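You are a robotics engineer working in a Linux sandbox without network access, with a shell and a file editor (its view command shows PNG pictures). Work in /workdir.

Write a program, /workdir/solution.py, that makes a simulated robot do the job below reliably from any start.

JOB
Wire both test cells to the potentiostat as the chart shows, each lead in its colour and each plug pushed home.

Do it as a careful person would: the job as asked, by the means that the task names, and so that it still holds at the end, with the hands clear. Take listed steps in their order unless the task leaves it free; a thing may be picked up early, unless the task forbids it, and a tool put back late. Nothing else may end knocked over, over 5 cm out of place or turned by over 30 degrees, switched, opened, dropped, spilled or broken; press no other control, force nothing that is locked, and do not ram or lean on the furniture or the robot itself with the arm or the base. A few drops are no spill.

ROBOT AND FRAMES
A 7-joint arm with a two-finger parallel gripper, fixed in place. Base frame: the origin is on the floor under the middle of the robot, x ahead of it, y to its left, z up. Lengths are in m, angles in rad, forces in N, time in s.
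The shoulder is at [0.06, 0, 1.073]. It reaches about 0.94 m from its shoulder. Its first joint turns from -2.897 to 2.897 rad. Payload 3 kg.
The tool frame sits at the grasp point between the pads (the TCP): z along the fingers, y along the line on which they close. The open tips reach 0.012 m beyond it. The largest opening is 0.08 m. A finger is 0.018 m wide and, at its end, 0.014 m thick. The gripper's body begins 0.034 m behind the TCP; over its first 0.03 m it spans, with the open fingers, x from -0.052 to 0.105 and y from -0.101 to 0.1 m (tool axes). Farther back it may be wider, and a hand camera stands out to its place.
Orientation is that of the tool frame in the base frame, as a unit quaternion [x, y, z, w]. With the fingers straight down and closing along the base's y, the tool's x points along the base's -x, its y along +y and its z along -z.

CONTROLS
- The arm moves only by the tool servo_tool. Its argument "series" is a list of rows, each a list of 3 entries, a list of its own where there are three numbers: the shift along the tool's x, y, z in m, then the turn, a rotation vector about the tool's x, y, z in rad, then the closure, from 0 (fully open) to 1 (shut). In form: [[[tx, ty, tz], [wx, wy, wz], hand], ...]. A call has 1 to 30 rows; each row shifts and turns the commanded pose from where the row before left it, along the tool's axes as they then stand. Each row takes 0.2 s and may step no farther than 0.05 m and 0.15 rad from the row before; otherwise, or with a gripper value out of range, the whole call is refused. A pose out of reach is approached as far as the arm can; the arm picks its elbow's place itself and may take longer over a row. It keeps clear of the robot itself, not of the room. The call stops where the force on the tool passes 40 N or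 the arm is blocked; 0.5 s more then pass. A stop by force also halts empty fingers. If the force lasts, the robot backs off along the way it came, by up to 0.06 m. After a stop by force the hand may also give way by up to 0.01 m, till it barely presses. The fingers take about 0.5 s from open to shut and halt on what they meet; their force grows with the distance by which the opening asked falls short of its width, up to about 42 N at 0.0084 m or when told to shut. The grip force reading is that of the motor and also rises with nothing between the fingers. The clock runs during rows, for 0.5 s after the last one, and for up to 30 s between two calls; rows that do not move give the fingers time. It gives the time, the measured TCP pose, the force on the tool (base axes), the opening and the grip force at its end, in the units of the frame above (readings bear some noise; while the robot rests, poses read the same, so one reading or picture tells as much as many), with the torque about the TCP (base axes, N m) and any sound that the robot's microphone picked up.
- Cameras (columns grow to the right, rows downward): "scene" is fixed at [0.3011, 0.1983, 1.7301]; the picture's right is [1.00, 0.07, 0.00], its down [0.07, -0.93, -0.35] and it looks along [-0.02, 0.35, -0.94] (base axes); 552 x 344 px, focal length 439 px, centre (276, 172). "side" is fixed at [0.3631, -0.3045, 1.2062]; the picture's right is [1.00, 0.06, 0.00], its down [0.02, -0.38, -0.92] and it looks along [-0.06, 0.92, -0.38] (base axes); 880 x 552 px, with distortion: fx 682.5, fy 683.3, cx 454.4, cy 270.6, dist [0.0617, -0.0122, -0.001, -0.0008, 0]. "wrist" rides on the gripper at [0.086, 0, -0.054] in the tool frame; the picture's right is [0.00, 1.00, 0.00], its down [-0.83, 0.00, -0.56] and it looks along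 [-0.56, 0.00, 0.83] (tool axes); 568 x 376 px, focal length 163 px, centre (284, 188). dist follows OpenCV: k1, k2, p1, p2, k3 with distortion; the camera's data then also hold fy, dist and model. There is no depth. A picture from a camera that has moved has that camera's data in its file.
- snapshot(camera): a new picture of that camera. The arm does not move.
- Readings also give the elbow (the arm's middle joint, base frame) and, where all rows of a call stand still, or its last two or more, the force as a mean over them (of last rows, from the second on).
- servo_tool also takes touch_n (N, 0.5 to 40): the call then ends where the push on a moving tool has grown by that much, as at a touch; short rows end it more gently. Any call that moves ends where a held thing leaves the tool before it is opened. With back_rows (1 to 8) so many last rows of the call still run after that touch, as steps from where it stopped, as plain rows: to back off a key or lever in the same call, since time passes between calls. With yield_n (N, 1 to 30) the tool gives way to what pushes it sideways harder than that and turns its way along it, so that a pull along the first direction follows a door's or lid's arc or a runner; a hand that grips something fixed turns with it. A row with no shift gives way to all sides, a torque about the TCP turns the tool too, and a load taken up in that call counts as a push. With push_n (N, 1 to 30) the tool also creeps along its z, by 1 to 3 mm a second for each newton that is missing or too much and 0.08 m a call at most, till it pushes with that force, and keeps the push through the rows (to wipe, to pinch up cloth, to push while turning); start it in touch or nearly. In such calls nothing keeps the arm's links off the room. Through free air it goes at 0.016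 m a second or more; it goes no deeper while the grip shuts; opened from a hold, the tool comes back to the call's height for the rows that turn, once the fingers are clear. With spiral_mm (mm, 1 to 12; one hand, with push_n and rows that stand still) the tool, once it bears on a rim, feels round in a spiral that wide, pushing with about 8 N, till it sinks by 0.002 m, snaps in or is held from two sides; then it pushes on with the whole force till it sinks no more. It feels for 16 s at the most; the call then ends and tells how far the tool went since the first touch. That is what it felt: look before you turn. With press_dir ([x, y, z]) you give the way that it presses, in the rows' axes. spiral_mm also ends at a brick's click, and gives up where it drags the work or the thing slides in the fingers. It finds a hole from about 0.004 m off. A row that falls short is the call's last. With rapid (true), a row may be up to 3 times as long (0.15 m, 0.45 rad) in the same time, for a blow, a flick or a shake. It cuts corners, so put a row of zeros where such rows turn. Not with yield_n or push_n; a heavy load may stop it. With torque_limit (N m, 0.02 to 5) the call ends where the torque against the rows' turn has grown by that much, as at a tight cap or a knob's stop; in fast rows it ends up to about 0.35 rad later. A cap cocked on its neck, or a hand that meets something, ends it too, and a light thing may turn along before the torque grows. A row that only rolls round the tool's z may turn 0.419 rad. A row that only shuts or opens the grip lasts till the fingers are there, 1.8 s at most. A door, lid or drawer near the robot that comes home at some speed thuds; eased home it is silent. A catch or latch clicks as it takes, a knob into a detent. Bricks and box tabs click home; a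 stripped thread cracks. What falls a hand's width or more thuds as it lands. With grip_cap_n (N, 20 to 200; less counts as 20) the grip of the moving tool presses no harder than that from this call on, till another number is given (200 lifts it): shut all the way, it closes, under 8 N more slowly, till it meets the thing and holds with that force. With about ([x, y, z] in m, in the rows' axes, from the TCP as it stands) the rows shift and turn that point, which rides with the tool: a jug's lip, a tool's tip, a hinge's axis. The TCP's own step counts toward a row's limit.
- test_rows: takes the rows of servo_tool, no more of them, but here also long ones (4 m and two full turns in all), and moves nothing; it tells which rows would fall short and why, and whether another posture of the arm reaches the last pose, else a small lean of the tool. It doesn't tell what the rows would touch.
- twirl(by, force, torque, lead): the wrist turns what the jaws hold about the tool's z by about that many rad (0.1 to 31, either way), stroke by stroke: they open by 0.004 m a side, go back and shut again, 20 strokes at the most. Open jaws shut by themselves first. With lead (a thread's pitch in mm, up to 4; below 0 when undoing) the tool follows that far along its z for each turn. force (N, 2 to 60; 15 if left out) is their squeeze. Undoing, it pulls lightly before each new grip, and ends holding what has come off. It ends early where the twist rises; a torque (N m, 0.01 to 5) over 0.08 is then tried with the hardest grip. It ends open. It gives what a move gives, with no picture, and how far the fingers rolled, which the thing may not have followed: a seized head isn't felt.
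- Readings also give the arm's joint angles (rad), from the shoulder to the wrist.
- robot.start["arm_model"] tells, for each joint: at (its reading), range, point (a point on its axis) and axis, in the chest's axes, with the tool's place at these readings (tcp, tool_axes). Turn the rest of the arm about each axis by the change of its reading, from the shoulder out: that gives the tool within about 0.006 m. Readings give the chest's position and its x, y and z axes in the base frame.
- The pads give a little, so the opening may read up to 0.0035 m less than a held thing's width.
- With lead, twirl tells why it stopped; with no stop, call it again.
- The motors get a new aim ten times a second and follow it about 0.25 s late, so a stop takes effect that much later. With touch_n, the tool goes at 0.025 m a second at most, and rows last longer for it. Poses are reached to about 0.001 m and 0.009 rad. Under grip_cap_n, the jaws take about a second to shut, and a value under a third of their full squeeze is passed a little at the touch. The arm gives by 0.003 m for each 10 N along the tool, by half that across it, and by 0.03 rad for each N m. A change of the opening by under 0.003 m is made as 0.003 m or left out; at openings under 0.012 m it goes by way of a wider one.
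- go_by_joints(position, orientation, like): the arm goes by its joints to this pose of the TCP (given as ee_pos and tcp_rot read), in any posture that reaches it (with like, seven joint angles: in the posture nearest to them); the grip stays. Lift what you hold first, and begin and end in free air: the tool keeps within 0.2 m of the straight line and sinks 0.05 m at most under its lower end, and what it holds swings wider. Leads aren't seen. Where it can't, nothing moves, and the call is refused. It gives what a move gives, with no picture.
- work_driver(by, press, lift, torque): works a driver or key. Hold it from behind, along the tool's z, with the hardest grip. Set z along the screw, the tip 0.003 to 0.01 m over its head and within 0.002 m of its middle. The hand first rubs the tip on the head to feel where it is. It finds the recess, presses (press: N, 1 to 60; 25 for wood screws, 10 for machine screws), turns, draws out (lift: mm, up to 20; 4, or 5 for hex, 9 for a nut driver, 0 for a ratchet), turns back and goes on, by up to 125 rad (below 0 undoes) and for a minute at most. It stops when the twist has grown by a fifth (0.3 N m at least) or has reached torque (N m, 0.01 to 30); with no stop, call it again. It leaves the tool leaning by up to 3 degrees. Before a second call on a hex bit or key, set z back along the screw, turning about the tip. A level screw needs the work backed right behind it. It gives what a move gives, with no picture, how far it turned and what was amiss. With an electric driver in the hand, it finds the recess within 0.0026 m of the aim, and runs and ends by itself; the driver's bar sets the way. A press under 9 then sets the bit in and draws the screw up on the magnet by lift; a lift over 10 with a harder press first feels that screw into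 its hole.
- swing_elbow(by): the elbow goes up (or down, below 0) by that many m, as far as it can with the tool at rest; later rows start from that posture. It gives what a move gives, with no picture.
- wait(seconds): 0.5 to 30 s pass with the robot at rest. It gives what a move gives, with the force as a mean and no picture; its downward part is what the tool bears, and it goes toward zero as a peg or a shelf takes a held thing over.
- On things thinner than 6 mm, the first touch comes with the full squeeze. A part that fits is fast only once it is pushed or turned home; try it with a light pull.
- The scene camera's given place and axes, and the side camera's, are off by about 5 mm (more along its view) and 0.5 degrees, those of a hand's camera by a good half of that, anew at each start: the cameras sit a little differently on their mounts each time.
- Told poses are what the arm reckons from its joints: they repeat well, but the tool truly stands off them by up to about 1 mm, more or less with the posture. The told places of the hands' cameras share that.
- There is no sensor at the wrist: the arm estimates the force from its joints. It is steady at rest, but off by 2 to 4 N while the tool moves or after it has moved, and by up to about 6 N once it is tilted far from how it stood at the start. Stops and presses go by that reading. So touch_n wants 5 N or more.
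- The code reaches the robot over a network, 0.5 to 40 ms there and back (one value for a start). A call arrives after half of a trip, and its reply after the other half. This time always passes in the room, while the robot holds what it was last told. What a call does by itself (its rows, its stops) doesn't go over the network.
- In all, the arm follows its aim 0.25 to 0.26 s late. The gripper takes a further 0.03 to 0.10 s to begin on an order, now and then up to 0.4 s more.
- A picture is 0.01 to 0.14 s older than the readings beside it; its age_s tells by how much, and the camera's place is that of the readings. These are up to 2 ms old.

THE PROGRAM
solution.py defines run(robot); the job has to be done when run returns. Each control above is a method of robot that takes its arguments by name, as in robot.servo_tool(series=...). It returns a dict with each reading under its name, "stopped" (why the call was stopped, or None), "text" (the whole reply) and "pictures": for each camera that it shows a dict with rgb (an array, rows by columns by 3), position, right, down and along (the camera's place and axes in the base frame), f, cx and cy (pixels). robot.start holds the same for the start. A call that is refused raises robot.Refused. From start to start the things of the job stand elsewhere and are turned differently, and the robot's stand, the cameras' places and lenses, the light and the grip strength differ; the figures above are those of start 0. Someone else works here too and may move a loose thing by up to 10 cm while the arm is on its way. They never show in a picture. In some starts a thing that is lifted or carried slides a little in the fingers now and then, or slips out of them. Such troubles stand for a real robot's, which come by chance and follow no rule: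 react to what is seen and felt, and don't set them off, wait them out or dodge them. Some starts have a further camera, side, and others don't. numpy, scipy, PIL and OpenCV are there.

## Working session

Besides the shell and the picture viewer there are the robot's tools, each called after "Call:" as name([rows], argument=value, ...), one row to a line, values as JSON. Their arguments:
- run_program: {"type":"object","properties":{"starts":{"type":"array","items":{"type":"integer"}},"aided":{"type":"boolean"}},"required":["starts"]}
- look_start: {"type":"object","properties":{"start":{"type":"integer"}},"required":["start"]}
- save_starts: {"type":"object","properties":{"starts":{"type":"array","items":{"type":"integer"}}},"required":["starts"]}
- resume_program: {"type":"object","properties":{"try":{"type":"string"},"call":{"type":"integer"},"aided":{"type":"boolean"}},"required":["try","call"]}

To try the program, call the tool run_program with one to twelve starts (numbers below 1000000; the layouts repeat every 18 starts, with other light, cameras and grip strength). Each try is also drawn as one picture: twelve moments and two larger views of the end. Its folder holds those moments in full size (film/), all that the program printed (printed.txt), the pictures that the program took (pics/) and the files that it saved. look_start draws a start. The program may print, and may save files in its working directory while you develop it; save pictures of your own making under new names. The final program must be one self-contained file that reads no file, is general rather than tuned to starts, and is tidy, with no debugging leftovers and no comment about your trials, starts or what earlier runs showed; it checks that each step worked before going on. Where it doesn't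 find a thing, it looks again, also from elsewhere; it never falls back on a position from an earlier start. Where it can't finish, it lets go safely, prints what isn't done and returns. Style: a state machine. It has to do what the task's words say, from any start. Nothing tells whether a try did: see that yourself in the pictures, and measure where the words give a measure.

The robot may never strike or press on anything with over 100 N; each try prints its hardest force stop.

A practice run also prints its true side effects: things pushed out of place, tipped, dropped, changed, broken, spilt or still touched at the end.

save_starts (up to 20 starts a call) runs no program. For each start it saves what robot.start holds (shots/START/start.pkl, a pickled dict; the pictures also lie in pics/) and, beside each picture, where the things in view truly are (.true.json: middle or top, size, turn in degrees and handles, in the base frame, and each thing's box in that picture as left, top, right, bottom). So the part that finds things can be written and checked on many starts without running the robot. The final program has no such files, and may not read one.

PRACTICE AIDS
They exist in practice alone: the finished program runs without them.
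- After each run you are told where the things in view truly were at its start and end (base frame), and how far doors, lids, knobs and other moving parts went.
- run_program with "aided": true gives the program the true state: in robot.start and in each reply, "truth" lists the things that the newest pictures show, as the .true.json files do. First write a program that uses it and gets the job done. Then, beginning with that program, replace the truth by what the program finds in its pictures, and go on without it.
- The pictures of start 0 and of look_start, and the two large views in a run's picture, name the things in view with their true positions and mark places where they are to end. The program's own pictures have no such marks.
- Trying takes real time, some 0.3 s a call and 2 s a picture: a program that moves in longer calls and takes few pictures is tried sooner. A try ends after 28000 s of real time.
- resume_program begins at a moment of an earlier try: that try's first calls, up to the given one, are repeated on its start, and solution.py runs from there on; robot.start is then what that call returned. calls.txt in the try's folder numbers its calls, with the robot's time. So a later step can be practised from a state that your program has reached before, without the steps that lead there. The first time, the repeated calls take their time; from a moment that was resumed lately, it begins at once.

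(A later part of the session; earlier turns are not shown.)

```bash
cd /workdir; cat src/p2_plugs.py src/p3_survey.py
```

```text
# --------------------------------------------------------------------------------- plugs

def plug_pose(params):
    """A plug's frame from the middle of its body (x, y, z), yaw, pitch and roll. The pin points along +y."""
    x, y, z, yaw, pitch, roll = params
    return Pose(np.array([x, y, z]), turn(yaw * UP) @ turn([pitch, 0, 0]) @ turn([0, roll, 0]))


def plug_corners():
    """The corners of a plug's eight-sided body, drawn in as far as its colour fades at the edges."""
    fade = 0.0003
    angles = (np.arange(8) + 0.5) * np.pi / 4
    ring = (PLUG_WIDTH / 2 - fade) / np.cos(np.pi / 8) * np.c_[np.cos(angles), np.zeros(8), np.sin(angles)]
    return np.concatenate([ring + [0, end * (BODY_LENGTH / 2 - fade), 0] for end in (-1, 1)])


def outline_edges(view, pose, colour, reach):
    """Seeks the edge of the colour across the outline of a plug's body.

    Gives the outline's points (plug frame) at which there is one, the outward normals,
    the edge's pixels, and how many points were tried.
    """
    corners = plug_corners()
    pixels = view.project(pose.out(corners))
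    hull = cv2.convexHull(pixels.astype(np.float32), returnPoints=False).ravel()
    points, normals = [], []
    for a, b in zip(hull, np.roll(hull, -1)):
        side = pixels[b] - pixels[a]
        count = int(np.clip(np.linalg.norm(side), 1, 25))
        points += [corners[a] + (corners[b] - corners[a]) * (k + 0.5) / count for k in range(count)]
        normals += [unit(np.array([side[1], -side[0]]))] * count
    points, normals = np.array(points), np.array(normals)
    starts = view.project(pose.out(points))
    fine = 0.25
    offsets = np.arange(-reach - 3, reach + 3 + fine, fine)
    across = starts[:, None] + offsets[None, :, None] * normals[:, None]
    chroma = sample(np.maximum(view.chroma[..., colour], 0), across)
    tint = sample(view.tint, across)
    span = round(2 / fine)
    within, beyond = tint[:, :-2 * span, colour], tint[:, 2 * span:].max(2)
    drop = chroma[:, :-2 * span] - chroma[:, 2 * span:]
    edge_like = (within > 0.14) & (beyond < np.minimum(0.45 * within, 0.22)) & (drop > 8)
    fall = chroma[:, span - 3:-span - 3] - chroma[:, span + 3:-span + 3]
    index, peak = np.arange(len(points)), (fall * edge_like).argmax(1)
    window = chroma[index[:, None], peak[:, None] + np.arange(2 * span + 1)]
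    filled = np.clip((window - window[:, -1:]) / np.maximum(drop[index, peak], 1)[:, None], 0, 1).sum(1) - 0.5
    found = offsets[peak] + filled * fine
    sound = edge_like[index, peak] & (np.abs(found) < reach)
    return points[sound], normals[sound], (starts + found[:, None] * normals)[sound], len(points)


def fit_plug(views, colour, params, looseness, reaches=(4, 2, 1.5)):
    """Fits a plug's pose to its outline in the views.

    looseness says how far each parameter may be off. Gives the parameters and the share
    of the outline that agrees with them.
    """
    guess, params, share = np.array(params, float), np.array(params, float), 0.0
    for reach in reaches:
        edges = [(view, *outline_edges(view, plug_pose(params), colour, reach)) for view in views]

        def errors(p):
            pose = plug_pose(p)
            return np.concatenate([((view.project(pose.out(points)) - pixels) * normals).sum(1)
                                   for view, points, normals, pixels, _ in edges])

        fit = least_squares(lambda p: np.concatenate([errors(p), (p - guess) / looseness]), params,
                            loss="soft_l1", f_scale=0.4, x_scale=looseness, max_nfev=12)
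        params = fit.x
        share = np.sum(np.abs(errors(params)) < 0.7) / sum(edge[4] for edge in edges)
    return params, share


def fit_held_plug(view, colour):
    """How the plug in the fingers is off its expected pose, which is the origin of the view's frame."""
    view.tint = np.minimum(view.tint, 0.3) * np.eye(3, dtype=np.float32)[colour]    # pale faces count, other colours don't
    looseness = np.array([0.0006, 0.004, 0.003, 0.015, 0.15, 0.03])
    fits = [fit_plug([view], colour, [0, along, 0, 0, pitch, 0], looseness, (5, 2, 1.5))
            for along in (0, -0.005, 0.005) for pitch in (0, 0.2, -0.2)]
    return max(fits, key=lambda fit: fit[1] - 5 * abs(fit[0][1]) - 0.2 * abs(fit[0][4]))

# -------------------------------------------------------------------------------- survey

CELL = 0.002
GRID_X = np.arange(-0.46, 0.52, CELL)
GRID_Y = np.arange(-0.38, 0.14, CELL)
GRID_Z = np.arange(0.002, 0.075, CELL)
GRID_CORNER = np.array([GRID_X[0], GRID_Y[0]])
BENCH_EDGE = -0.31      # cords may hang over it
CORD_STEP = 0.005


def lookup(grid, points):
    """The values of a map of the bench under the points."""
    index = np.rint((points[..., :2] - GRID_CORNER) / CELL).astype(int)
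    return grid[np.clip(index[..., 1], 0, len(GRID_Y) - 1), np.clip(index[..., 0], 0, len(GRID_X) - 1)]


def map_points():
    return np.stack(np.meshgrid(GRID_X, GRID_Y), -1)


class Hull:
    """The space before the instruments that every view shows as coloured."""

    def __init__(self):
        shape = (len(GRID_Z), np.sum(GRID_Y < -0.003), len(GRID_X))
        self.views = []
        self.seen = np.zeros(shape, np.uint8)
        self.empty = np.zeros(shape, bool)
        self.votes = np.zeros((*shape, 3), np.uint8)

    def add(self, view):
        self.views.append(view)
        paint = np.clip(np.minimum(view.tint / 0.24, view.chroma / 16), 0, 1)
        if view.pose.at[2] < 0.18:
            paint = cv2.dilate(paint, cv2.getStructuringElement(cv2.MORPH_CROSS, (3, 3)))
        layers = np.dstack([paint, view.free])
        lens = np.array([[view.focal[0], 0, view.centre[0]], [0, view.focal[1], view.centre[1]], [0, 0, 1]])
        floor = map_points()[:self.seen.shape[1]] - view.pose.at[:2]
        near = np.linalg.norm(floor, axis=-1) < 2 * view.pose.at[2]
        depth = floor @ view.pose.axes[:2, 2]
        for level, z in enumerate(GRID_Z):
            plane = np.c_[np.eye(3)[:, :2] * CELL, np.array([*GRID_CORNER, z]) - view.pose.at]
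            cut = cv2.warpPerspective(layers, lens @ view.pose.axes.T @ plane, near.shape[::-1],
                                      flags=cv2.INTER_LINEAR | cv2.WARP_INVERSE_MAP)
            valid = (cut[..., 3] > 0.99) & near & (depth + plane[2, 2] * view.pose.axes[2, 2] > 0.02)
            self.seen[level] += valid
            self.empty[level] |= valid & (cut[..., 0] + cut[..., 1] + cut[..., 2] < 0.4)
            self.votes[level] += valid[..., None] & (cut[..., :3] > 0.4)

    def thickness(self):
        """How full of any colour the space round each cell is."""
        return ndimage.uniform_filter((~self.empty & (self.seen >= 2)).astype(np.float32), (5, 7, 7), mode="constant")

    def holds(self, colour, points):
        """How far the points lie in the colour (0 to 1). Those hidden by another colour count half."""
        index = np.rint((points - [*GRID_CORNER, GRID_Z[0]]) / CELL).astype(int)[:, ::-1]
        index = tuple(np.clip(index, 0, np.array(self.seen.shape) - 1).T)
        return np.mean(~self.empty[index] * (0.5 + 0.5 * self.votes[..., colour][index] / np.maximum(self.seen[index], 1)))

    def points(self, colour):
        index = np.argwhere(self.solid(colour))
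        return np.c_[GRID_X[index[:, 2]], GRID_Y[index[:, 1]], GRID_Z[index[:, 0]]]

    def solid(self, colour):
        """A mask [z, y, x] of the space that has the colour."""
        votes = self.votes[..., colour]
        return ~self.empty & (votes >= 2) & (2 * votes > self.seen)


@dataclass(eq=False)
class Socket:
    name: str
    colour: int
    home: np.ndarray
    partner: object = None
    clicked: bool = False
    depth: float = -BODY_LENGTH / 2     # where the middle of its plug was last seen

    @property
    def inward(self):
        """The way along x in which its partner lies."""
        return np.sign(self.partner.home[0] - self.home[0])


@dataclass(eq=False)
class Plug:
    colour: int
    params: np.ndarray
    share: float
    socket: object = None
    mate: object = None
    cord: np.ndarray = None

    @property
    def pose(self):
        return plug_pose(self.params)

    @property
    def at(self):
        return self.params[:3]

    @property
    def yaw(self):
        return wrap(self.params[3])

    def on_axis(self, distance):
        return self.at + np.multiply.outer(distance, self.pose.axes[:, 1])

    def course(self):
        """Points (x, y) from the pin along the plug and as much of its cord as is known."""
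        axis = self.on_axis(np.arange(BODY_LENGTH, -BODY_LENGTH / 2 - SLEEVE_LENGTH, -CORD_STEP))[:, :2]
        return axis if self.cord is None else np.r_[axis, self.cord]


def sleeve_lead(hull, plug):
    """How much more colour there is behind a plug, where its sleeve is, than ahead, where its bare pin is."""
    steps = BODY_LENGTH / 2 + np.linspace(0.004, SLEEVE_LENGTH, 4)
    return hull.holds(plug.colour, plug.on_axis(-steps)) - hull.holds(plug.colour, plug.on_axis(steps))


def face_forward(hull, plug):
    """Turns a plug round if its sleeve shows where the pin should be."""
    if sleeve_lead(hull, plug) < -0.15:
        plug.params = plug.params * [1, 1, 1, 1, -1, -1] + [0, 0, 0, np.pi, 0, 0]


def refine_plug(views, colour, params, looseness=(0.01, 0.01, 0.006, 0.4, 0.2, 0.005)):
    """The plug that the nearest views show about params, or None."""
    corners = plug_pose(params).out(plug_corners())
    views = sorted((view for view in views if view.shows(corners)),
                   key=lambda view: np.linalg.norm(view.pose.at - params[:3]))[:4]
    return Plug(colour, *fit_plug(views, colour, params, np.array(looseness))) if views else None


def find_seated(hull, socket):
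    """The plug that sticks in the socket, or None."""
    core = socket.home[:3] + np.mgrid[-2:3, -7:-2, -2:3].reshape(3, -1).T * CELL
    if hull.holds(socket.colour, core) < 0.6:
        return None
    fits = [refine_plug(hull.views, socket.colour, socket.home - [0, out, 0, 0, 0, 0], (0.002, 0.01, 0.001, 0.05, 0.05, 0.1))
            for out in (0, 0.006)]
    plug = max(filter(None, fits), key=lambda plug: plug.share, default=Plug(socket.colour, socket.home, 0.0))
    plug.socket = socket
    return plug


def fit_loose(hull, colour, body, earlier):
    """The plug that best explains the points of a thick part of the hull, or None.

    Two plugs side by side make a square patch, so guesses to either side and crosswise are tried too.
    """
    middle = body.mean(0)
    yaws = np.arange(-1.6, 1.6, 0.1)
    inside = [np.sum((np.abs((body - middle) @ turn(yaw * UP))[:, :2] < [0.006, 0.017]).all(1)) for yaw in yaws]
    likeliest = yaws[np.argmax(inside)]
    guesses = [old.params for old in earlier if old.colour == colour and np.linalg.norm(old.at - middle) < 0.015]
    guesses += [np.r_[middle + turn(yaw * UP) @ [aside, ahead, 0], yaw, 0, 0] for yaw in (likeliest, likeliest + np.pi / 2)
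                for aside, ahead in ((0, 0), (0.008, 0), (-0.008, 0), (0, 0.008), (0, -0.008))]
    best, most = None, 0.0
    for plug in filter(None, (refine_plug(hull.views, colour, guess) for guess in guesses)):
        merit = plug.share + 0.2 * abs(sleeve_lead(hull, plug))
        if plug.share > 0.25 and merit > most + 0.03:
            best, most = plug, merit
            if best.share > 0.7:
                break
    return best


def find_plugs(hull, colour, sockets, earlier):
    """The plugs of a colour: the thick parts of its space whose outline is that of a plug."""
    plugs = list(filter(None, (find_seated(hull, socket) for socket in sockets if socket.colour == colour)))
    points = hull.points(colour)
    thickness = hull.thickness()[hull.solid(colour)]
    unclaimed = thickness > 0.5
    untried = (thickness > 0.6) & (points[:, 2] < 0.034)
    for _ in range(14):
        untried &= unclaimed
        if not untried.any() or sum(plug.share > 0.7 or plug.socket is not None for plug in plugs) >= 4:
            break
        seed = middle = points[np.argmax((thickness - 5 * points[:, 2]) * untried)]
        for _ in range(3):
            body = points[(np.linalg.norm(points - middle, axis=1) < 0.018) & unclaimed]
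            middle = body.mean(0)
        untried &= np.minimum(*(np.linalg.norm(points - at, axis=1) for at in (middle, seed))) > 0.01
        plug = fit_loose(hull, colour, body, earlier)
        trace("cand", None, (colour, middle, plug and (plug.params, round(plug.share, 2))))
        if plug:
            face_forward(hull, plug)
            plugs.append(plug)
            unclaimed &= (np.abs(plug.pose.into(points)) > [0.01, 0.022, 0.014]).any(1)
    plugs.sort(key=lambda plug: (plug.socket is None, -plug.share))
    distinct = []
    for plug in plugs:
        if all(np.linalg.norm(plug.at - other.at) > 0.014 for other in distinct):
            distinct.append(plug)
    return distinct[:4]


def follow_cord(toll, plug, others):
    """Follows a plug's cord over a map of tolls. Gives the cheapest (cost, path) to each other plug."""
    step, bends = CORD_STEP, np.array([-0.45, -0.25, -0.1, 0.0, 0.1, 0.25, 0.45])
    root = BODY_LENGTH / 2 + SLEEVE_LENGTH
    at, yaw, cost = plug.on_axis(-root)[None, :2], np.array([plug.yaw + np.pi]), np.zeros(1)
    history, ends = [], {other: (np.inf, 0, 0) for other in others}
    for count in range(1, int(1.25 * CORD_LENGTH / step)):
        parent = np.repeat(np.arange(len(at)), len(bends))
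        bend = np.tile(bends, len(at))
        yaw = yaw[parent] + bend
        at = at[parent] + step * np.c_[-np.sin(yaw), np.cos(yaw)]
        cost = cost[parent] + 4 * bend ** 2 + lookup(toll, at)
        order = np.argsort(cost)
        keys = np.rint(at[order] / 0.0015) @ [1e5, 1e2] + np.rint(yaw[order] / 0.13) % 48
        keep = order[np.sort(np.unique(keys, return_index=True)[1])[:1200]]
        at, yaw, cost = at[keep], yaw[keep], cost[keep]
        history.append((at, parent[keep]))
        for other in others:
            total = (cost + np.sum((at - other.on_axis(-root)[:2]) ** 2, 1) / 0.003 ** 2
                     + 4 * wrap(yaw - other.yaw) ** 2 + ((count * step - CORD_LENGTH) / 0.012) ** 2)
            ends[other] = min(ends[other], (total.min(), count, total.argmin()))
    found = {}
    for other, (total, count, index) in ends.items():
        path = []
        for at, parent in history[:count][::-1]:
            path.append(at[index])
            index = parent[index]
        found[other] = (total, np.array([plug.on_axis(-root)[:2], *path[::-1]]))
    return found


def pair_plugs(plugs, hull):
    """Sets the mate and cord of those of the plugs, all of one colour, that a cord joins.

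    Once all four are found they are paired even where the cord was lost from sight. A finished wire
    that is seen whole is doubted only if the other pairing explains the cords far better.
    """
    own = hull.solid(plugs[0].colour).any(0)
    toll = np.minimum(ndimage.distance_transform_edt(~own) ** 2 / 3, 3)
    unknown = (hull.seen[1] < 2) | (~hull.empty & (hull.seen >= 2)).any(0) | (GRID_Y[:len(own), None] < BENCH_EDGE)
    toll = np.where(unknown, np.minimum(toll, 0.5), toll) + 0.3 * (1 - ndimage.gaussian_filter(own.astype(float), 1))
    toll = np.pad(toll, ((0, len(GRID_Y) - len(toll)), (0, 0)), constant_values=3)
    links = {}
    for k, plug in enumerate(plugs[:-1]):
        links.update({(plug, other): link for other, link in follow_cord(toll, plug, plugs[k + 1:]).items()})
    pixels = map_points()[:len(own)][own]
    options = []
    for pairs in itertools.combinations(links, len(plugs) // 2):
        if len(set(sum(pairs, ()))) == 2 * len(pairs):
            paths = np.concatenate([links[pair][1] for pair in pairs])
            missed = np.sum(cKDTree(paths).query(pixels)[0] > 0.007)
            costs = [min(links[a, b][0], 400 + 2000 * np.linalg.norm(a.at - b.at)) for a, b in pairs]
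            finished = sum(a.socket is not None and a.socket.partner is b.socket and links[a, b][0] < 60 for a, b in pairs)
            options.append((sum(costs) + 0.15 * missed - 500 * finished, pairs))
    options.sort(key=lambda option: option[0])
    trace("pairs", None, (plugs[0].colour, [(round(float(c), 1), [round(float(links[p][0]), 1) for p in ps], [len(links[p][1]) for p in ps]) for c, ps in options]))
    for first, second in options[0][1]:
        cost, path = links[first, second]
        if cost < 400:
            first.cord, second.cord = path, path[::-1]
        if cost < 400 or len(plugs) == 4:
            first.mate, second.mate = second, first


def furniture_map(cell_fronts):
    """The heights of the instruments, and of what stands round the bench, with a little room to spare."""
    x, y = np.moveaxis(map_points(), -1, 0)
    heights = np.where((np.abs(x) < 0.147) & (y > -0.003), 0.087, 0.0)
    for front in cell_fronts:
        across, deep = x - front.at[0], y - front.at[1]
        heights[(np.abs(across) < 0.067) & (deep > -0.003)] = 0.082
        heights[np.hypot(across, deep - 0.058) < 0.037] = 0.092
        heights[np.hypot(across, deep - 0.058) < 0.033] = 0.2
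    heights[(x < -0.42) & (y < -0.22)] = 0.5
    return heights
```

```bash
cd /workdir; cat src/p4_plan.py src/p5_arm.py
```

```text
# ------------------------------------------------------------------------------ planning

SHOULDER = np.array([0.06, 0.0, 1.073])
LET_GO_OPENING = 0.026
SHIFT_COST, TUG_COST = 5, 4
LOW, HIGH = 0.0015, 0.0045      # the fingertips' heights over the bench; HIGH passes over a cord
OPENINGS = ((0.03, 0), (0.023, 0), (0.034, 0.2), (0.034, -0.2), (0.04, 0.4), (0.04, -0.4))     # each with a twist


def box_points(box, spacing):
    """Points all over the faces of a box."""
    ticks = [np.linspace(a, b, int(np.ceil(abs(b - a) / spacing)) + 1) for a, b in box.T]
    points = np.stack(np.meshgrid(*ticks), -1).reshape(-1, 3)
    return points[np.isclose(points[:, None], box).any((1, 2))]


@functools.cache
def hand_points(opening):
    """Points on the hand. Those off the fingers, which are known less well, are set a little nearer the tips."""
    fingers = [box_points(box, 0.003) for part in (FINGERTIP, FINGER_ROOT) for box in both_fingers(part, opening)]
    body = [box_points(box, 0.006) for box in (PALM, CONNECTOR, CAMERA)] + [box_points(WRIST, 0.012)]
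    return np.concatenate([*fingers, np.concatenate(body) + [0, 0, 0.002]])


@functools.cache
def footprint(opening):
    """Points under and between the fingertips."""
    x, y, z = FINGERTIP[1] + [0.002, opening / 2 + 0.002, 0]
    return box_points(np.array([[-x, -y, z], [x, y, z]]), CELL)


def height_map(points):
    heights = np.zeros((len(GRID_Y), len(GRID_X)))
    index = np.rint((points[:, :2] - GRID_CORNER) / CELL).astype(int)
    inside = ((index >= 0) & (index < heights.shape[::-1])).all(1)
    np.maximum.at(heights, tuple(index[inside].T[::-1]), points[inside, 2])
    return heights


def widen(heights, cells):
    return cv2.dilate(heights, cv2.getStructuringElement(cv2.MORPH_ELLIPSE, (2 * cells + 1,) * 2))


def plug_points(params, seated=False):
    """Points on the upper half of a plug. A seated one also holds the first stretch of its cord stiffly."""
    half, tail = PLUG_WIDTH / 2, BODY_LENGTH / 2 + SLEEVE_LENGTH + 0.015 * seated
    body = np.array([[-half, -BODY_LENGTH / 2, 0], [half, BODY_LENGTH / 2, half]])
    spine = np.array([[-0.002, -tail, 0], [0.002, BODY_LENGTH / 2 + PIN_LENGTH, 0.003]])
    return plug_pose([*params[:5], 0]).out(np.concatenate([box_points(body, 0.0015), box_points(spine, 0.0015)]))


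def clearance(params, socket):
    """The room to spare round a loose plug outside the loop of cord that will hang from a socket."""
    body = plug_pose(params).out(np.outer([-0.015, 0, 0.01], heading(0)))[:, :2]
    half = (socket.partner.home[0] - socket.home[0]) / 2
    middle = np.array([socket.home[0] + half, -BODY_LENGTH])
    radii = np.array([half, np.sqrt(2 * ((CORD_LENGTH + 2 * SLEEVE_LENGTH) / np.pi) ** 2 - half ** 2)])
    angles = np.linspace(np.pi, 2 * np.pi, 60)
    loop = middle + radii * np.c_[np.cos(angles), np.sin(angles)]
    apart = np.linalg.norm(loop[:, None] - body, axis=2).min(1)
    if np.linalg.norm((body[1] - middle) / radii) < 1:
        return -apart.min() - 0.016
    return (apart - np.interp(loop[:, 1], [-0.1, -0.06], [0.016, 0.032])).min()


def depths(heights, points):
    """How deep each point reaches under a map of heights."""
    return np.maximum(lookup(heights, points) - points[:, 2], 0)


def shoving(things, points, shifts):
    """How far, in all, the points push the things that they run into as they move by their shifts."""
    touching = things.query(points + np.linspace(0, 1, 20)[:, None, None] * shifts)[0] < 0.005
    return np.sum(np.maximum.accumulate(touching & ~touching[0]).mean(0) * np.linalg.norm(shifts, axis=-1))


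@dataclass(frozen=True)
class Hold:
    """How the hand takes a plug, seen from the plug."""
    lean: float = 0.25      # the fingers' tilt towards the pin
    along: float = -0.003   # the grasp point's shift towards the pin
    raised: float = LOW     # the fingertips' height over the plug's underside
    opening: float = 0.03
    twist: float = 0.0      # the hand's yaw, which the plug takes on as the fingers shut
    slide: float = 0.0      # the fingers land this far towards the pin and sweep cords off as they slide back
    roll: float = 0.0
    flipped: bool = False   # the camera is on the pin's side

    def tool(self, params, slide=0.0):
        """The tool's pose at a plug."""
        up = (FINGERTIP[1] + [0, self.opening / 2, 0]) @ np.abs(tool_axes(0, self.lean, self.roll)[2])
        plug = plug_pose([*params[:3], params[3] + self.twist, *params[4:]])
        return plug @ tool_pose(0, self.along + slide, up + self.raised - PLUG_WIDTH / 2,
                                np.pi * self.flipped, self.lean, self.roll)

    def fingertips(self, params):
        """Where the two fingertips land."""
        return self.tool(params, self.slide).out(np.outer([-0.5, 0.5], [0, self.opening, 0]))

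    def shut(self):
        return replace(self, twist=0.0)

    @property
    def cost(self):
        squeezed_out = self.twist ** 2 * np.clip(-0.005 - self.along, 0, 0.006)
        return (3 * abs(self.lean - 0.27) + 100 * abs(self.along + 0.003) + 250 * (self.raised - LOW)
                + 0.5 * (self.opening < 0.025) + 4 * abs(self.twist) + (1 + 30 * abs(self.slide)) * (self.slide != 0)
                + 8 * abs(self.roll) + 3 * self.flipped + 3000 * squeezed_out)


class Surroundings:
    """What is in the hand's way, apart from the one plug that it is to move."""

    def __init__(self, furniture, plugs, hull, plug, shoulder, mishaps):
        others = [plug_points(other.socket.home, True) if other.socket and other.socket.clicked
                  else plug_points(other.params, other.socket is not None) for other in plugs if other is not plug]
        rigid = np.maximum(furniture, height_map(np.concatenate(others)) if others else 0)
        self.rigid = widen(rigid, 1)
        self.near_rigid = [widen(rigid, cells) for cells in (2, 3, 5)]
        self.shoulder, self.mishaps = shoulder, mishaps
        foreign = np.concatenate([hull.points(colour) for colour in range(3) if colour != plug.colour])
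        alike = hull.points(plug.colour)
        x, y, z = plug.pose.into(alike).T
        own = (np.abs(y) < BODY_LENGTH / 2 + 0.006) & (np.hypot(x, z / 1.5) < PLUG_WIDTH / 2 + 0.005)
        own |= (y < 0) & (y > -0.09) & (np.hypot(x, z / 1.5) < 0.008)
        self.cords = height_map(np.concatenate([foreign, alike[~own]]) - 0.003 * UP)
        if plug.cord is not None:
            own |= cKDTree(plug.cord[:len(plug.cord) // 2]).query(alike[:, :2])[0] < 0.008
        self.cords_left = height_map(np.concatenate([foreign, alike[~own]]) - 0.003 * UP)
        leads = [other for other in plugs if plug not in (other, other.mate)]
        self.lying, self.hanging = (cKDTree(np.concatenate(
            [np.empty((0, 2))] + [other.course() for other in leads if bool(other.socket) == seated])) for seated in (False, True))

    def strain(self, tool):
        """A cost that grows as the arm nears the end of its reach, or its wrist the end of its turn."""
        back = self.shoulder - tool.at
        along = -back @ tool.axes[:, 2]
        stretch = np.hypot(along - 0.207, np.linalg.norm(back + along * tool.axes[:, 2]) - 0.088)
        off_middle = abs(wrap(yaw_of(-tool.axes[:, 0]) - yaw_of(-back) - 0.84))
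        if stretch > 0.716 or off_middle > 2.75:
            return np.inf
        return 150 * max(0, stretch - 0.695) + 10 * max(0, off_middle - 2.5)

    def cost(self, tool, opening):
        """The cost of standing there. It is infinite where the hand would hit something or cannot get."""
        hand = tool.out(hand_points(opening))
        if depths(self.rigid, hand).any():
            return np.inf
        return (self.strain(tool) + sum(0.4 * depths(heights, hand).any() for heights in self.near_rigid)
                + 30 * depths(self.cords, hand).max())

    @staticmethod
    def catch(cords, tool, opening):
        """The cost of the cords that lie under and between the fingers."""
        return 0.2 * np.minimum(depths(cords, tool.out(footprint(opening))) / 0.005, 1).sum()

    def snagging(self, start, goal):
        """The cost of the hanging wires that the shut fingers meet between two poses of a plug."""
        across = along_x([-0.02, 0, 0.02])
        before, after = (plug_pose(params).out(across)[:, :2] for params in (start, goal))
        return 100 * shoving(self.hanging, before, after - before)

    def crowding(self, plug, goal):
        """The cost of the loose leads that a plug and its cord push aside on the way to a goal."""
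        course = plug.course()
        follows = np.clip(1.2 - np.arange(len(course)) * CORD_STEP / CORD_LENGTH, 0, 1)
        return 7 * shoving(self.lying, course, np.outer(follows, goal[:2] - plug.at[:2]))

    def wariness(self, fingertips):
        """The cost of landing much as in a try that failed."""
        return sum(6 * max(0, 1 - np.linalg.norm(fingertips - failed) / 0.02) for failed in self.mishaps)

    def ways_to_take(self, params, holds):
        """The holds that can be had on a plug, each with its best slide, as (cost, hold)."""
        for hold in holds:
            tool = hold.tool(params)
            standing = self.cost(tool, hold.opening)
            if standing == np.inf:
                continue
            caught = self.catch(self.cords, tool, hold.opening)
            ways = [(caught + hold.cost, hold)]
            for slides in (np.arange(1, 6) * side * 0.01 for side in (1, -1) if caught > 1):
                for slide in slides:
                    landing, sliding = hold.tool(params, slide), replace(hold, slide=slide)
                    if depths(self.rigid, landing.out(hand_points(hold.opening))).any() or self.strain(landing) > 3:
                        break
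                    ways.append((0.1 * caught + self.catch(self.cords, landing, hold.opening) + sliding.cost, sliding))
            cost, best = min(((cost + self.wariness(way.fingertips(params)), way) for cost, way in ways), key=lambda way: way[0])
            yield standing + cost, best


@dataclass
class Move:
    """A plug is taken to a socket, where the hand may stand rolled, or else to a place of rest.

    For a tug, a spot on the cord stands in for the plug.
    """
    cost: float
    plug: Plug
    hold: Hold
    goal: np.ndarray
    socket: Socket = None
    tug: bool = False


def plan_moves(surroundings, plug, socket):
    """The ways to take the plug to the socket, the best first."""
    moves = []
    for lean, along in itertools.product((0.25, 0.35, 0.15, 0.45), (-0.003, -0.007, -0.011)):
        at_socket, roll = min((surroundings.cost(Hold(lean, along).tool([*socket.home[:5], roll]), 0.023)
                               + 3 * abs(roll), roll) for roll in (0.0, 0.15, -0.15, 0.3, -0.3))
        holds = [Hold(lean, along, raised, opening, twist) for raised in (LOW, HIGH) for opening, twist in OPENINGS]
        if at_socket < np.inf:
            moves += [Move(at_socket + cost, plug, hold, np.r_[socket.home[:5], roll], socket)
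                      for cost, hold in surroundings.ways_to_take([*plug.params[:5], 0], holds)]
    return sorted(moves, key=lambda move: move.cost)


def plan_rest(surroundings, plug, hold, start, sliding, wires=()):
    """The best place near start to lay the plug for taking it afresh, as (cost, params).

    wires lists the wires to keep clear of, each as a socket and the most that failing to do so costs.
    """
    best = (np.inf, None)
    yaws = {0.0, round(wrap(start[3]) / 2, 1), round(wrap(start[3]), 1), round(float(np.sign(wrap(start[3]))), 1)}
    for x, y, yaw in itertools.product(np.arange(-0.1, 0.11, 0.02), np.arange(-0.2, -0.07, 0.02), yaws):
        goal = np.array([start[0] + x, y, PLUG_WIDTH / 2, yaw, 0, 0])
        length = np.linalg.norm(goal[:2] - start[:2])
        cost = 25 * length + 1.5 * abs(yaw) + 100 * max(0, abs(goal[0] - 0.02) - 0.36) + 30 * max(0, -0.16 - y)
        cost += 10 * (sliding and length + 0.03 * abs(wrap(yaw - start[3])) < 0.025)
        if plug.mate:
            apart = np.linalg.norm(goal[:2] - plug.mate.at[:2])
            cost += 60 * max(0, 0.08 - apart, apart - 0.2) + 60 * max(0, abs(goal[1] - plug.mate.at[1]) - 0.09)
        if cost < best[0]:
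            cost += sum(np.clip(300 * (0.012 - clearance(goal, socket)), 0, most) for socket, most in wires)
        if cost < best[0] and sliding:
            cost += surroundings.snagging(start, goal) + surroundings.crowding(plug, goal)
        if cost > best[0]:
            continue
        for afresh in (Hold().tool(goal), Hold(along=-0.015).tool(goal)):
            cost += 0.5 * (surroundings.catch(surroundings.cords_left, afresh, 0.036) + surroundings.cost(afresh, 0.036))
        way = np.linspace([*start[:3], wrap(start[3]), 0, 0], goal, 6)[1:] if sliding else [goal]
        if cost < best[0] and all(surroundings.cost(hold.tool(at), LET_GO_OPENING if at is goal else PLUG_WIDTH) < np.inf
                                  and not depths(surroundings.rigid, plug_points(at)).any() for at in way):
            best = (cost, goal)
    return best


def plan_shifts(surroundings, plug, wires=()):
    """The ways to draw the plug, by any part, to where it is easier to take."""
    holds = [Hold(lean, along, raised, opening, twist, roll=roll, flipped=flipped)
             for lean in (0.05, 0.25, 0.42) for along in (-0.003, -0.014, -0.026, 0.012, 0.026)
             for raised in (LOW, HIGH) for opening, twist in OPENINGS
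             for roll, flipped in ((0, False), (0, True), (0.2, False), (-0.2, False))
             if not roll or raised == LOW and along == -0.003 and lean < 0.3 and opening < 0.035]
    moves = []
    for cost, hold in sorted(surroundings.ways_to_take([*plug.params[:5], 0], holds), key=lambda way: way[0])[:6]:
        resting, goal = plan_rest(surroundings, plug, hold.shut(), plug.params + [0, 0, 0, hold.twist, 0, 0], True, wires)
        if resting < np.inf:
            moves.append(Move(cost + resting, plug, hold, goal))
    return moves


def plan_tugs(surroundings, plug):
    """The ways to pull the plug away from the instruments by its cord."""
    moves = []
    for k in range(4, min(30, len(plug.cord) - 2), 2) if plug.cord is not None else ():
        yaw = yaw_of(plug.cord[k - 2] - plug.cord[k + 2])
        spot = np.r_[plug.cord[k], PLUG_WIDTH / 2, yaw, 0, 0]
        away = np.r_[-unit(heading(0) + 0.7 * heading(yaw)), 0, 0, 0]
        leash = CORD_LENGTH - k * CORD_STEP - 0.02 if plug.mate.socket else np.inf
        pulls = [pull for pull in np.arange(0.03, 0.085, 0.01) if (spot + pull * away)[1] > BENCH_EDGE + 0.03
                 and np.linalg.norm((spot + pull * away)[:2] - plug.cord[-1]) < leash]
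        holds = [Hold(0.05, 0.0, 0.001, opening, twist, flipped=flipped) for flipped in (False, True)
                 for opening, twist in ((0.016, 0), (0.024, 0), (0.024, 0.4), (0.024, -0.4)) if pulls]
        for hold in holds:
            tools = [hold.tool(spot + pull * away) for pull in np.linspace(0, pulls[-1], 5)]
            cost = (TUG_COST + 50 * (0.08 - pulls[-1]) + hold.cost + surroundings.wariness(hold.fingertips(spot))
                    + max(surroundings.cost(tool, hold.opening) for tool in tools)
                    + surroundings.snagging(spot, spot + pulls[-1] * away)
                    + surroundings.catch(surroundings.cords_left, tools[0], hold.opening)
                    + 0.2 * sum(surroundings.catch(surroundings.cords_left, tool, 0.004) for tool in tools[1:]))
            if cost < np.inf:
                moves.append(Move(cost, Plug(plug.colour, spot, 0.0), hold,
                                  spot + pulls[-1] * away + [0, 0, 0, hold.twist, 0, 0], tug=True))
    return moves


def taking_cost(surroundings, plug):
    """The cost of the easiest of the usual ways to take a plug."""
    holds = [Hold(lean, along, opening=opening, twist=twist)
             for lean in (0.25, 0.35) for along in (-0.003, -0.011) for opening, twist in OPENINGS]
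    return min((cost for cost, _ in surroundings.ways_to_take([*plug.params[:5], 0], holds)), default=np.inf)


def first_end_harm(plug, socket, wired):
    """How much a lead is disturbed if this end is plugged in first.

    The springy cord shoves the other end if the plug comes towards it, and drags it, perhaps under
    the finished wires, if the plug goes far from it. Ends that change sides leave a curl in the cord.
    """
    side = np.sign(plug.mate.at[0] - plug.at[0])
    apart = side * (plug.mate.at[0] - socket.home[0])
    dragged_to = [socket.home[0] + side * 0.22, -0.08, 0, 0, 0, 0]
    curls = side * (socket.partner.home[0] - socket.home[0]) < 0
    return (200 * max(0, 0.09 - apart) + 100 * max(0, apart - 0.2) + 10 * curls
            + 15 * (apart > 0.22 and any(clearance(dragged_to, other) < 0 for other in wired)))


def distance_between(lead, wire):
    """How far a lead lies from a pair of sockets. An end that sticks in one of them brings it near."""
    return (abs(sum(plug.at[0] for plug in lead) - sum(socket.home[0] for socket in wire)) / 2
            - 0.5 * sum(plug.socket in wire for plug in lead))


def assign_wires(plugs, sockets):
    """Gives each lead the wire of its colour that lies nearest, as a list of (two plugs, two sockets)."""
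    assigned = []
    for colour in range(3):
        leads = [(plug, plug.mate) for plug in plugs if plug.colour == colour and plug.mate and plug.at[0] < plug.mate.at[0]]
        wires = [(socket, socket.partner) for socket in sockets
                 if socket.colour == colour and socket.home[0] < socket.partner.home[0]]
        orders = itertools.permutations(wires, len(leads))
        assigned += zip(leads, min(orders, key=lambda order: sum(map(distance_between, leads, order))))
    return assigned


def find_tangle(plug, socket, plugs, sockets):
    """Where a lead that is not yet begun may be hooked into one that belongs to the other cell, or None."""
    if plug.cord is None or plug.mate.socket:
        return None
    for lead, wire in assign_wires(plugs, sockets):
        if plug not in lead and lead[0].cord is not None and wire[0].home[0] * socket.home[0] < 0:
            touching = cKDTree(lead[0].cord).query(plug.cord)[0] < 0.006
            if touching.any():
                return plug.cord[touching].mean(0)
    return None


def open_tasks(plugs, sockets):
    """What could be done next, as (harm, plug, socket), the least harm first.

    A lead that is begun comes first, then the one that lies nearest its sockets. A loose plug whose cord
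    could not be followed has no socket: it is only to be moved a little, which may uncover its mate.
    """
    taken = {plug.socket for plug in plugs}
    wired = [socket for socket in sockets if {socket, socket.partner} <= taken]
    tasks = [(40, plug, None) for plug in plugs if not plug.mate and not plug.socket]
    for lead, wire in assign_wires(plugs, sockets):
        for plug, socket in itertools.product(lead, wire):
            if plug.socket is socket and not socket.clicked:
                tasks.append((-20, plug, socket))
            elif socket in taken or plug.socket in wire:
                continue
            elif plug.socket or plug.mate.socket in wire:
                tasks.append((-10, plug, socket))
            elif not plug.mate.socket and socket.partner not in taken:
                tasks.append((first_end_harm(plug, socket, wired) + 40 * distance_between(lead, wire), plug, socket))
    return sorted(tasks, key=lambda task: task[0])

# ----------------------------------------------------------------------------------- arm

class Arm:
    """Moves the tool to poses that are given in the bench frame."""

    def __init__(self, robot):
        self.robot = robot
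        self.reply = robot.start
        self.bench = NO_SHIFT
        self.mount = NO_SHIFT
        self.opening = MAX_OPENING
        self.aim = self.measured()
        self.sounds = set()

    def measured(self):
        return Pose(np.array(self.reply["ee_pos"]), Rotation.from_quat(self.reply["tcp_rot"]).as_matrix())

    @property
    def pose(self):
        return self.bench.inverse() @ self.measured()

    @property
    def gap(self):
        return self.reply["finger_gap"]

    def listen(self, reply):
        self.sounds |= {sound for sound in ("snap", "pop") if sound in str(reply.get("heard", ""))}
        return reply

    def row(self, shift=(0, 0, 0), rotvec=(0, 0, 0)):
        return [list(map(float, shift)), list(map(float, rotvec)), float(1 - self.opening / MAX_OPENING)]

    def send(self, rows, aim, **options):
        """Runs the rows, which lead to aim. Tells whether the tool got there."""
        for first in range(0, len(rows), 30):
            self.reply = self.listen(self.robot.servo_tool(series=rows[first:first + 30], **options))
            trace("servo", self.reply, options)
            if self.reply["stopped"]:
                break
        # Rows count from the commanded pose. The robot does not tell it, so it is tracked by the readings.
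        measured = self.measured()
        off = np.linalg.norm(measured.at - aim.at)
        self.aim = aim.towards(measured, 1.0 if self.reply["stopped"] or off > 0.002 else 0.3)
        return not self.reply["stopped"] and off < 0.012

    def rows_through(self, poses, step, swing):
        rows, here = [], self.aim
        for pose in poses:
            there = self.bench @ pose
            rotvec = here.rotvec_to(there)
            count = int(np.ceil(max(np.linalg.norm(there.at - here.at) / step, np.linalg.norm(rotvec) / swing, 1e-3)))
            for k in range(count):
                axes = here.axes @ turn(rotvec * k / count)
                rows.append(self.row((there.at - here.at) @ axes / count, rotvec / count))
            here = there
        return rows

    def move(self, *poses, step=0.04, **options):
        """Goes through the poses on straight lines and comes to rest. Tells whether it got there."""
        return self.send(self.rows_through(poses, step, 0.14) + [self.row()] * 2, self.bench @ poses[-1], **options)

    def unwind(self):
        """Brings the elbow, which drifts aside over many moves, back upright, high over the bench."""
        if abs(self.reply["joint angles"][2]) < 0.4:
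            return
        place = tool_pose(-0.1, -0.17, 0.2)
        self.move(place)
        target = self.bench @ place
        x, y, _ = target.at - SHOULDER
        upright = [float(np.arctan2(y, x)), 0.3, 0.0, 2.1, 0.0, 0.8, self.reply["joint angles"][6]]
        with contextlib.suppress(self.robot.Refused):
            self.reply = self.listen(self.robot.go_by_joints(
                position=target.at.tolist(), orientation=Rotation.from_matrix(target.axes).as_quat().tolist(), like=upright))
            trace("servo", self.reply, {"joints": self.reply["joint angles"]})
            self.aim = self.measured()

    def reaches(self, *poses):
        """Whether the arm could go through the poses from where it stands."""
        answer = self.robot.test_rows(series=self.rows_through(poses, 1.0, 2.0))
        trace("test", None, answer["text"][:150])
        return "would fall short" not in answer

    def grip(self, opening):
        self.opening = opening
        self.send([self.row()], self.aim)

    def push(self, force, rock=0.0, **options):
        """Pushes towards the fronts, while the tool may be rocked up or down."""
        across, ahead, _ = self.pose.axes
        rows = [self.row(rotvec=across * rock / 4)] * 4 + [self.row()] * 2
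        self.send(rows, self.aim, push_n=force, press_dir=ahead.tolist(), **options)
        self.aim = self.measured()

    def look(self):
        """A new picture from the hand, with the camera's pose in the bench frame."""
        picture = self.listen(self.robot.snapshot(camera="wrist"))
        view = View(picture["pictures"]["wrist"])
        view.pose = self.bench.inverse() @ view.told @ self.mount
        view.hide(self.pose, self.gap)
        trace("look", picture, self)
        return view
```

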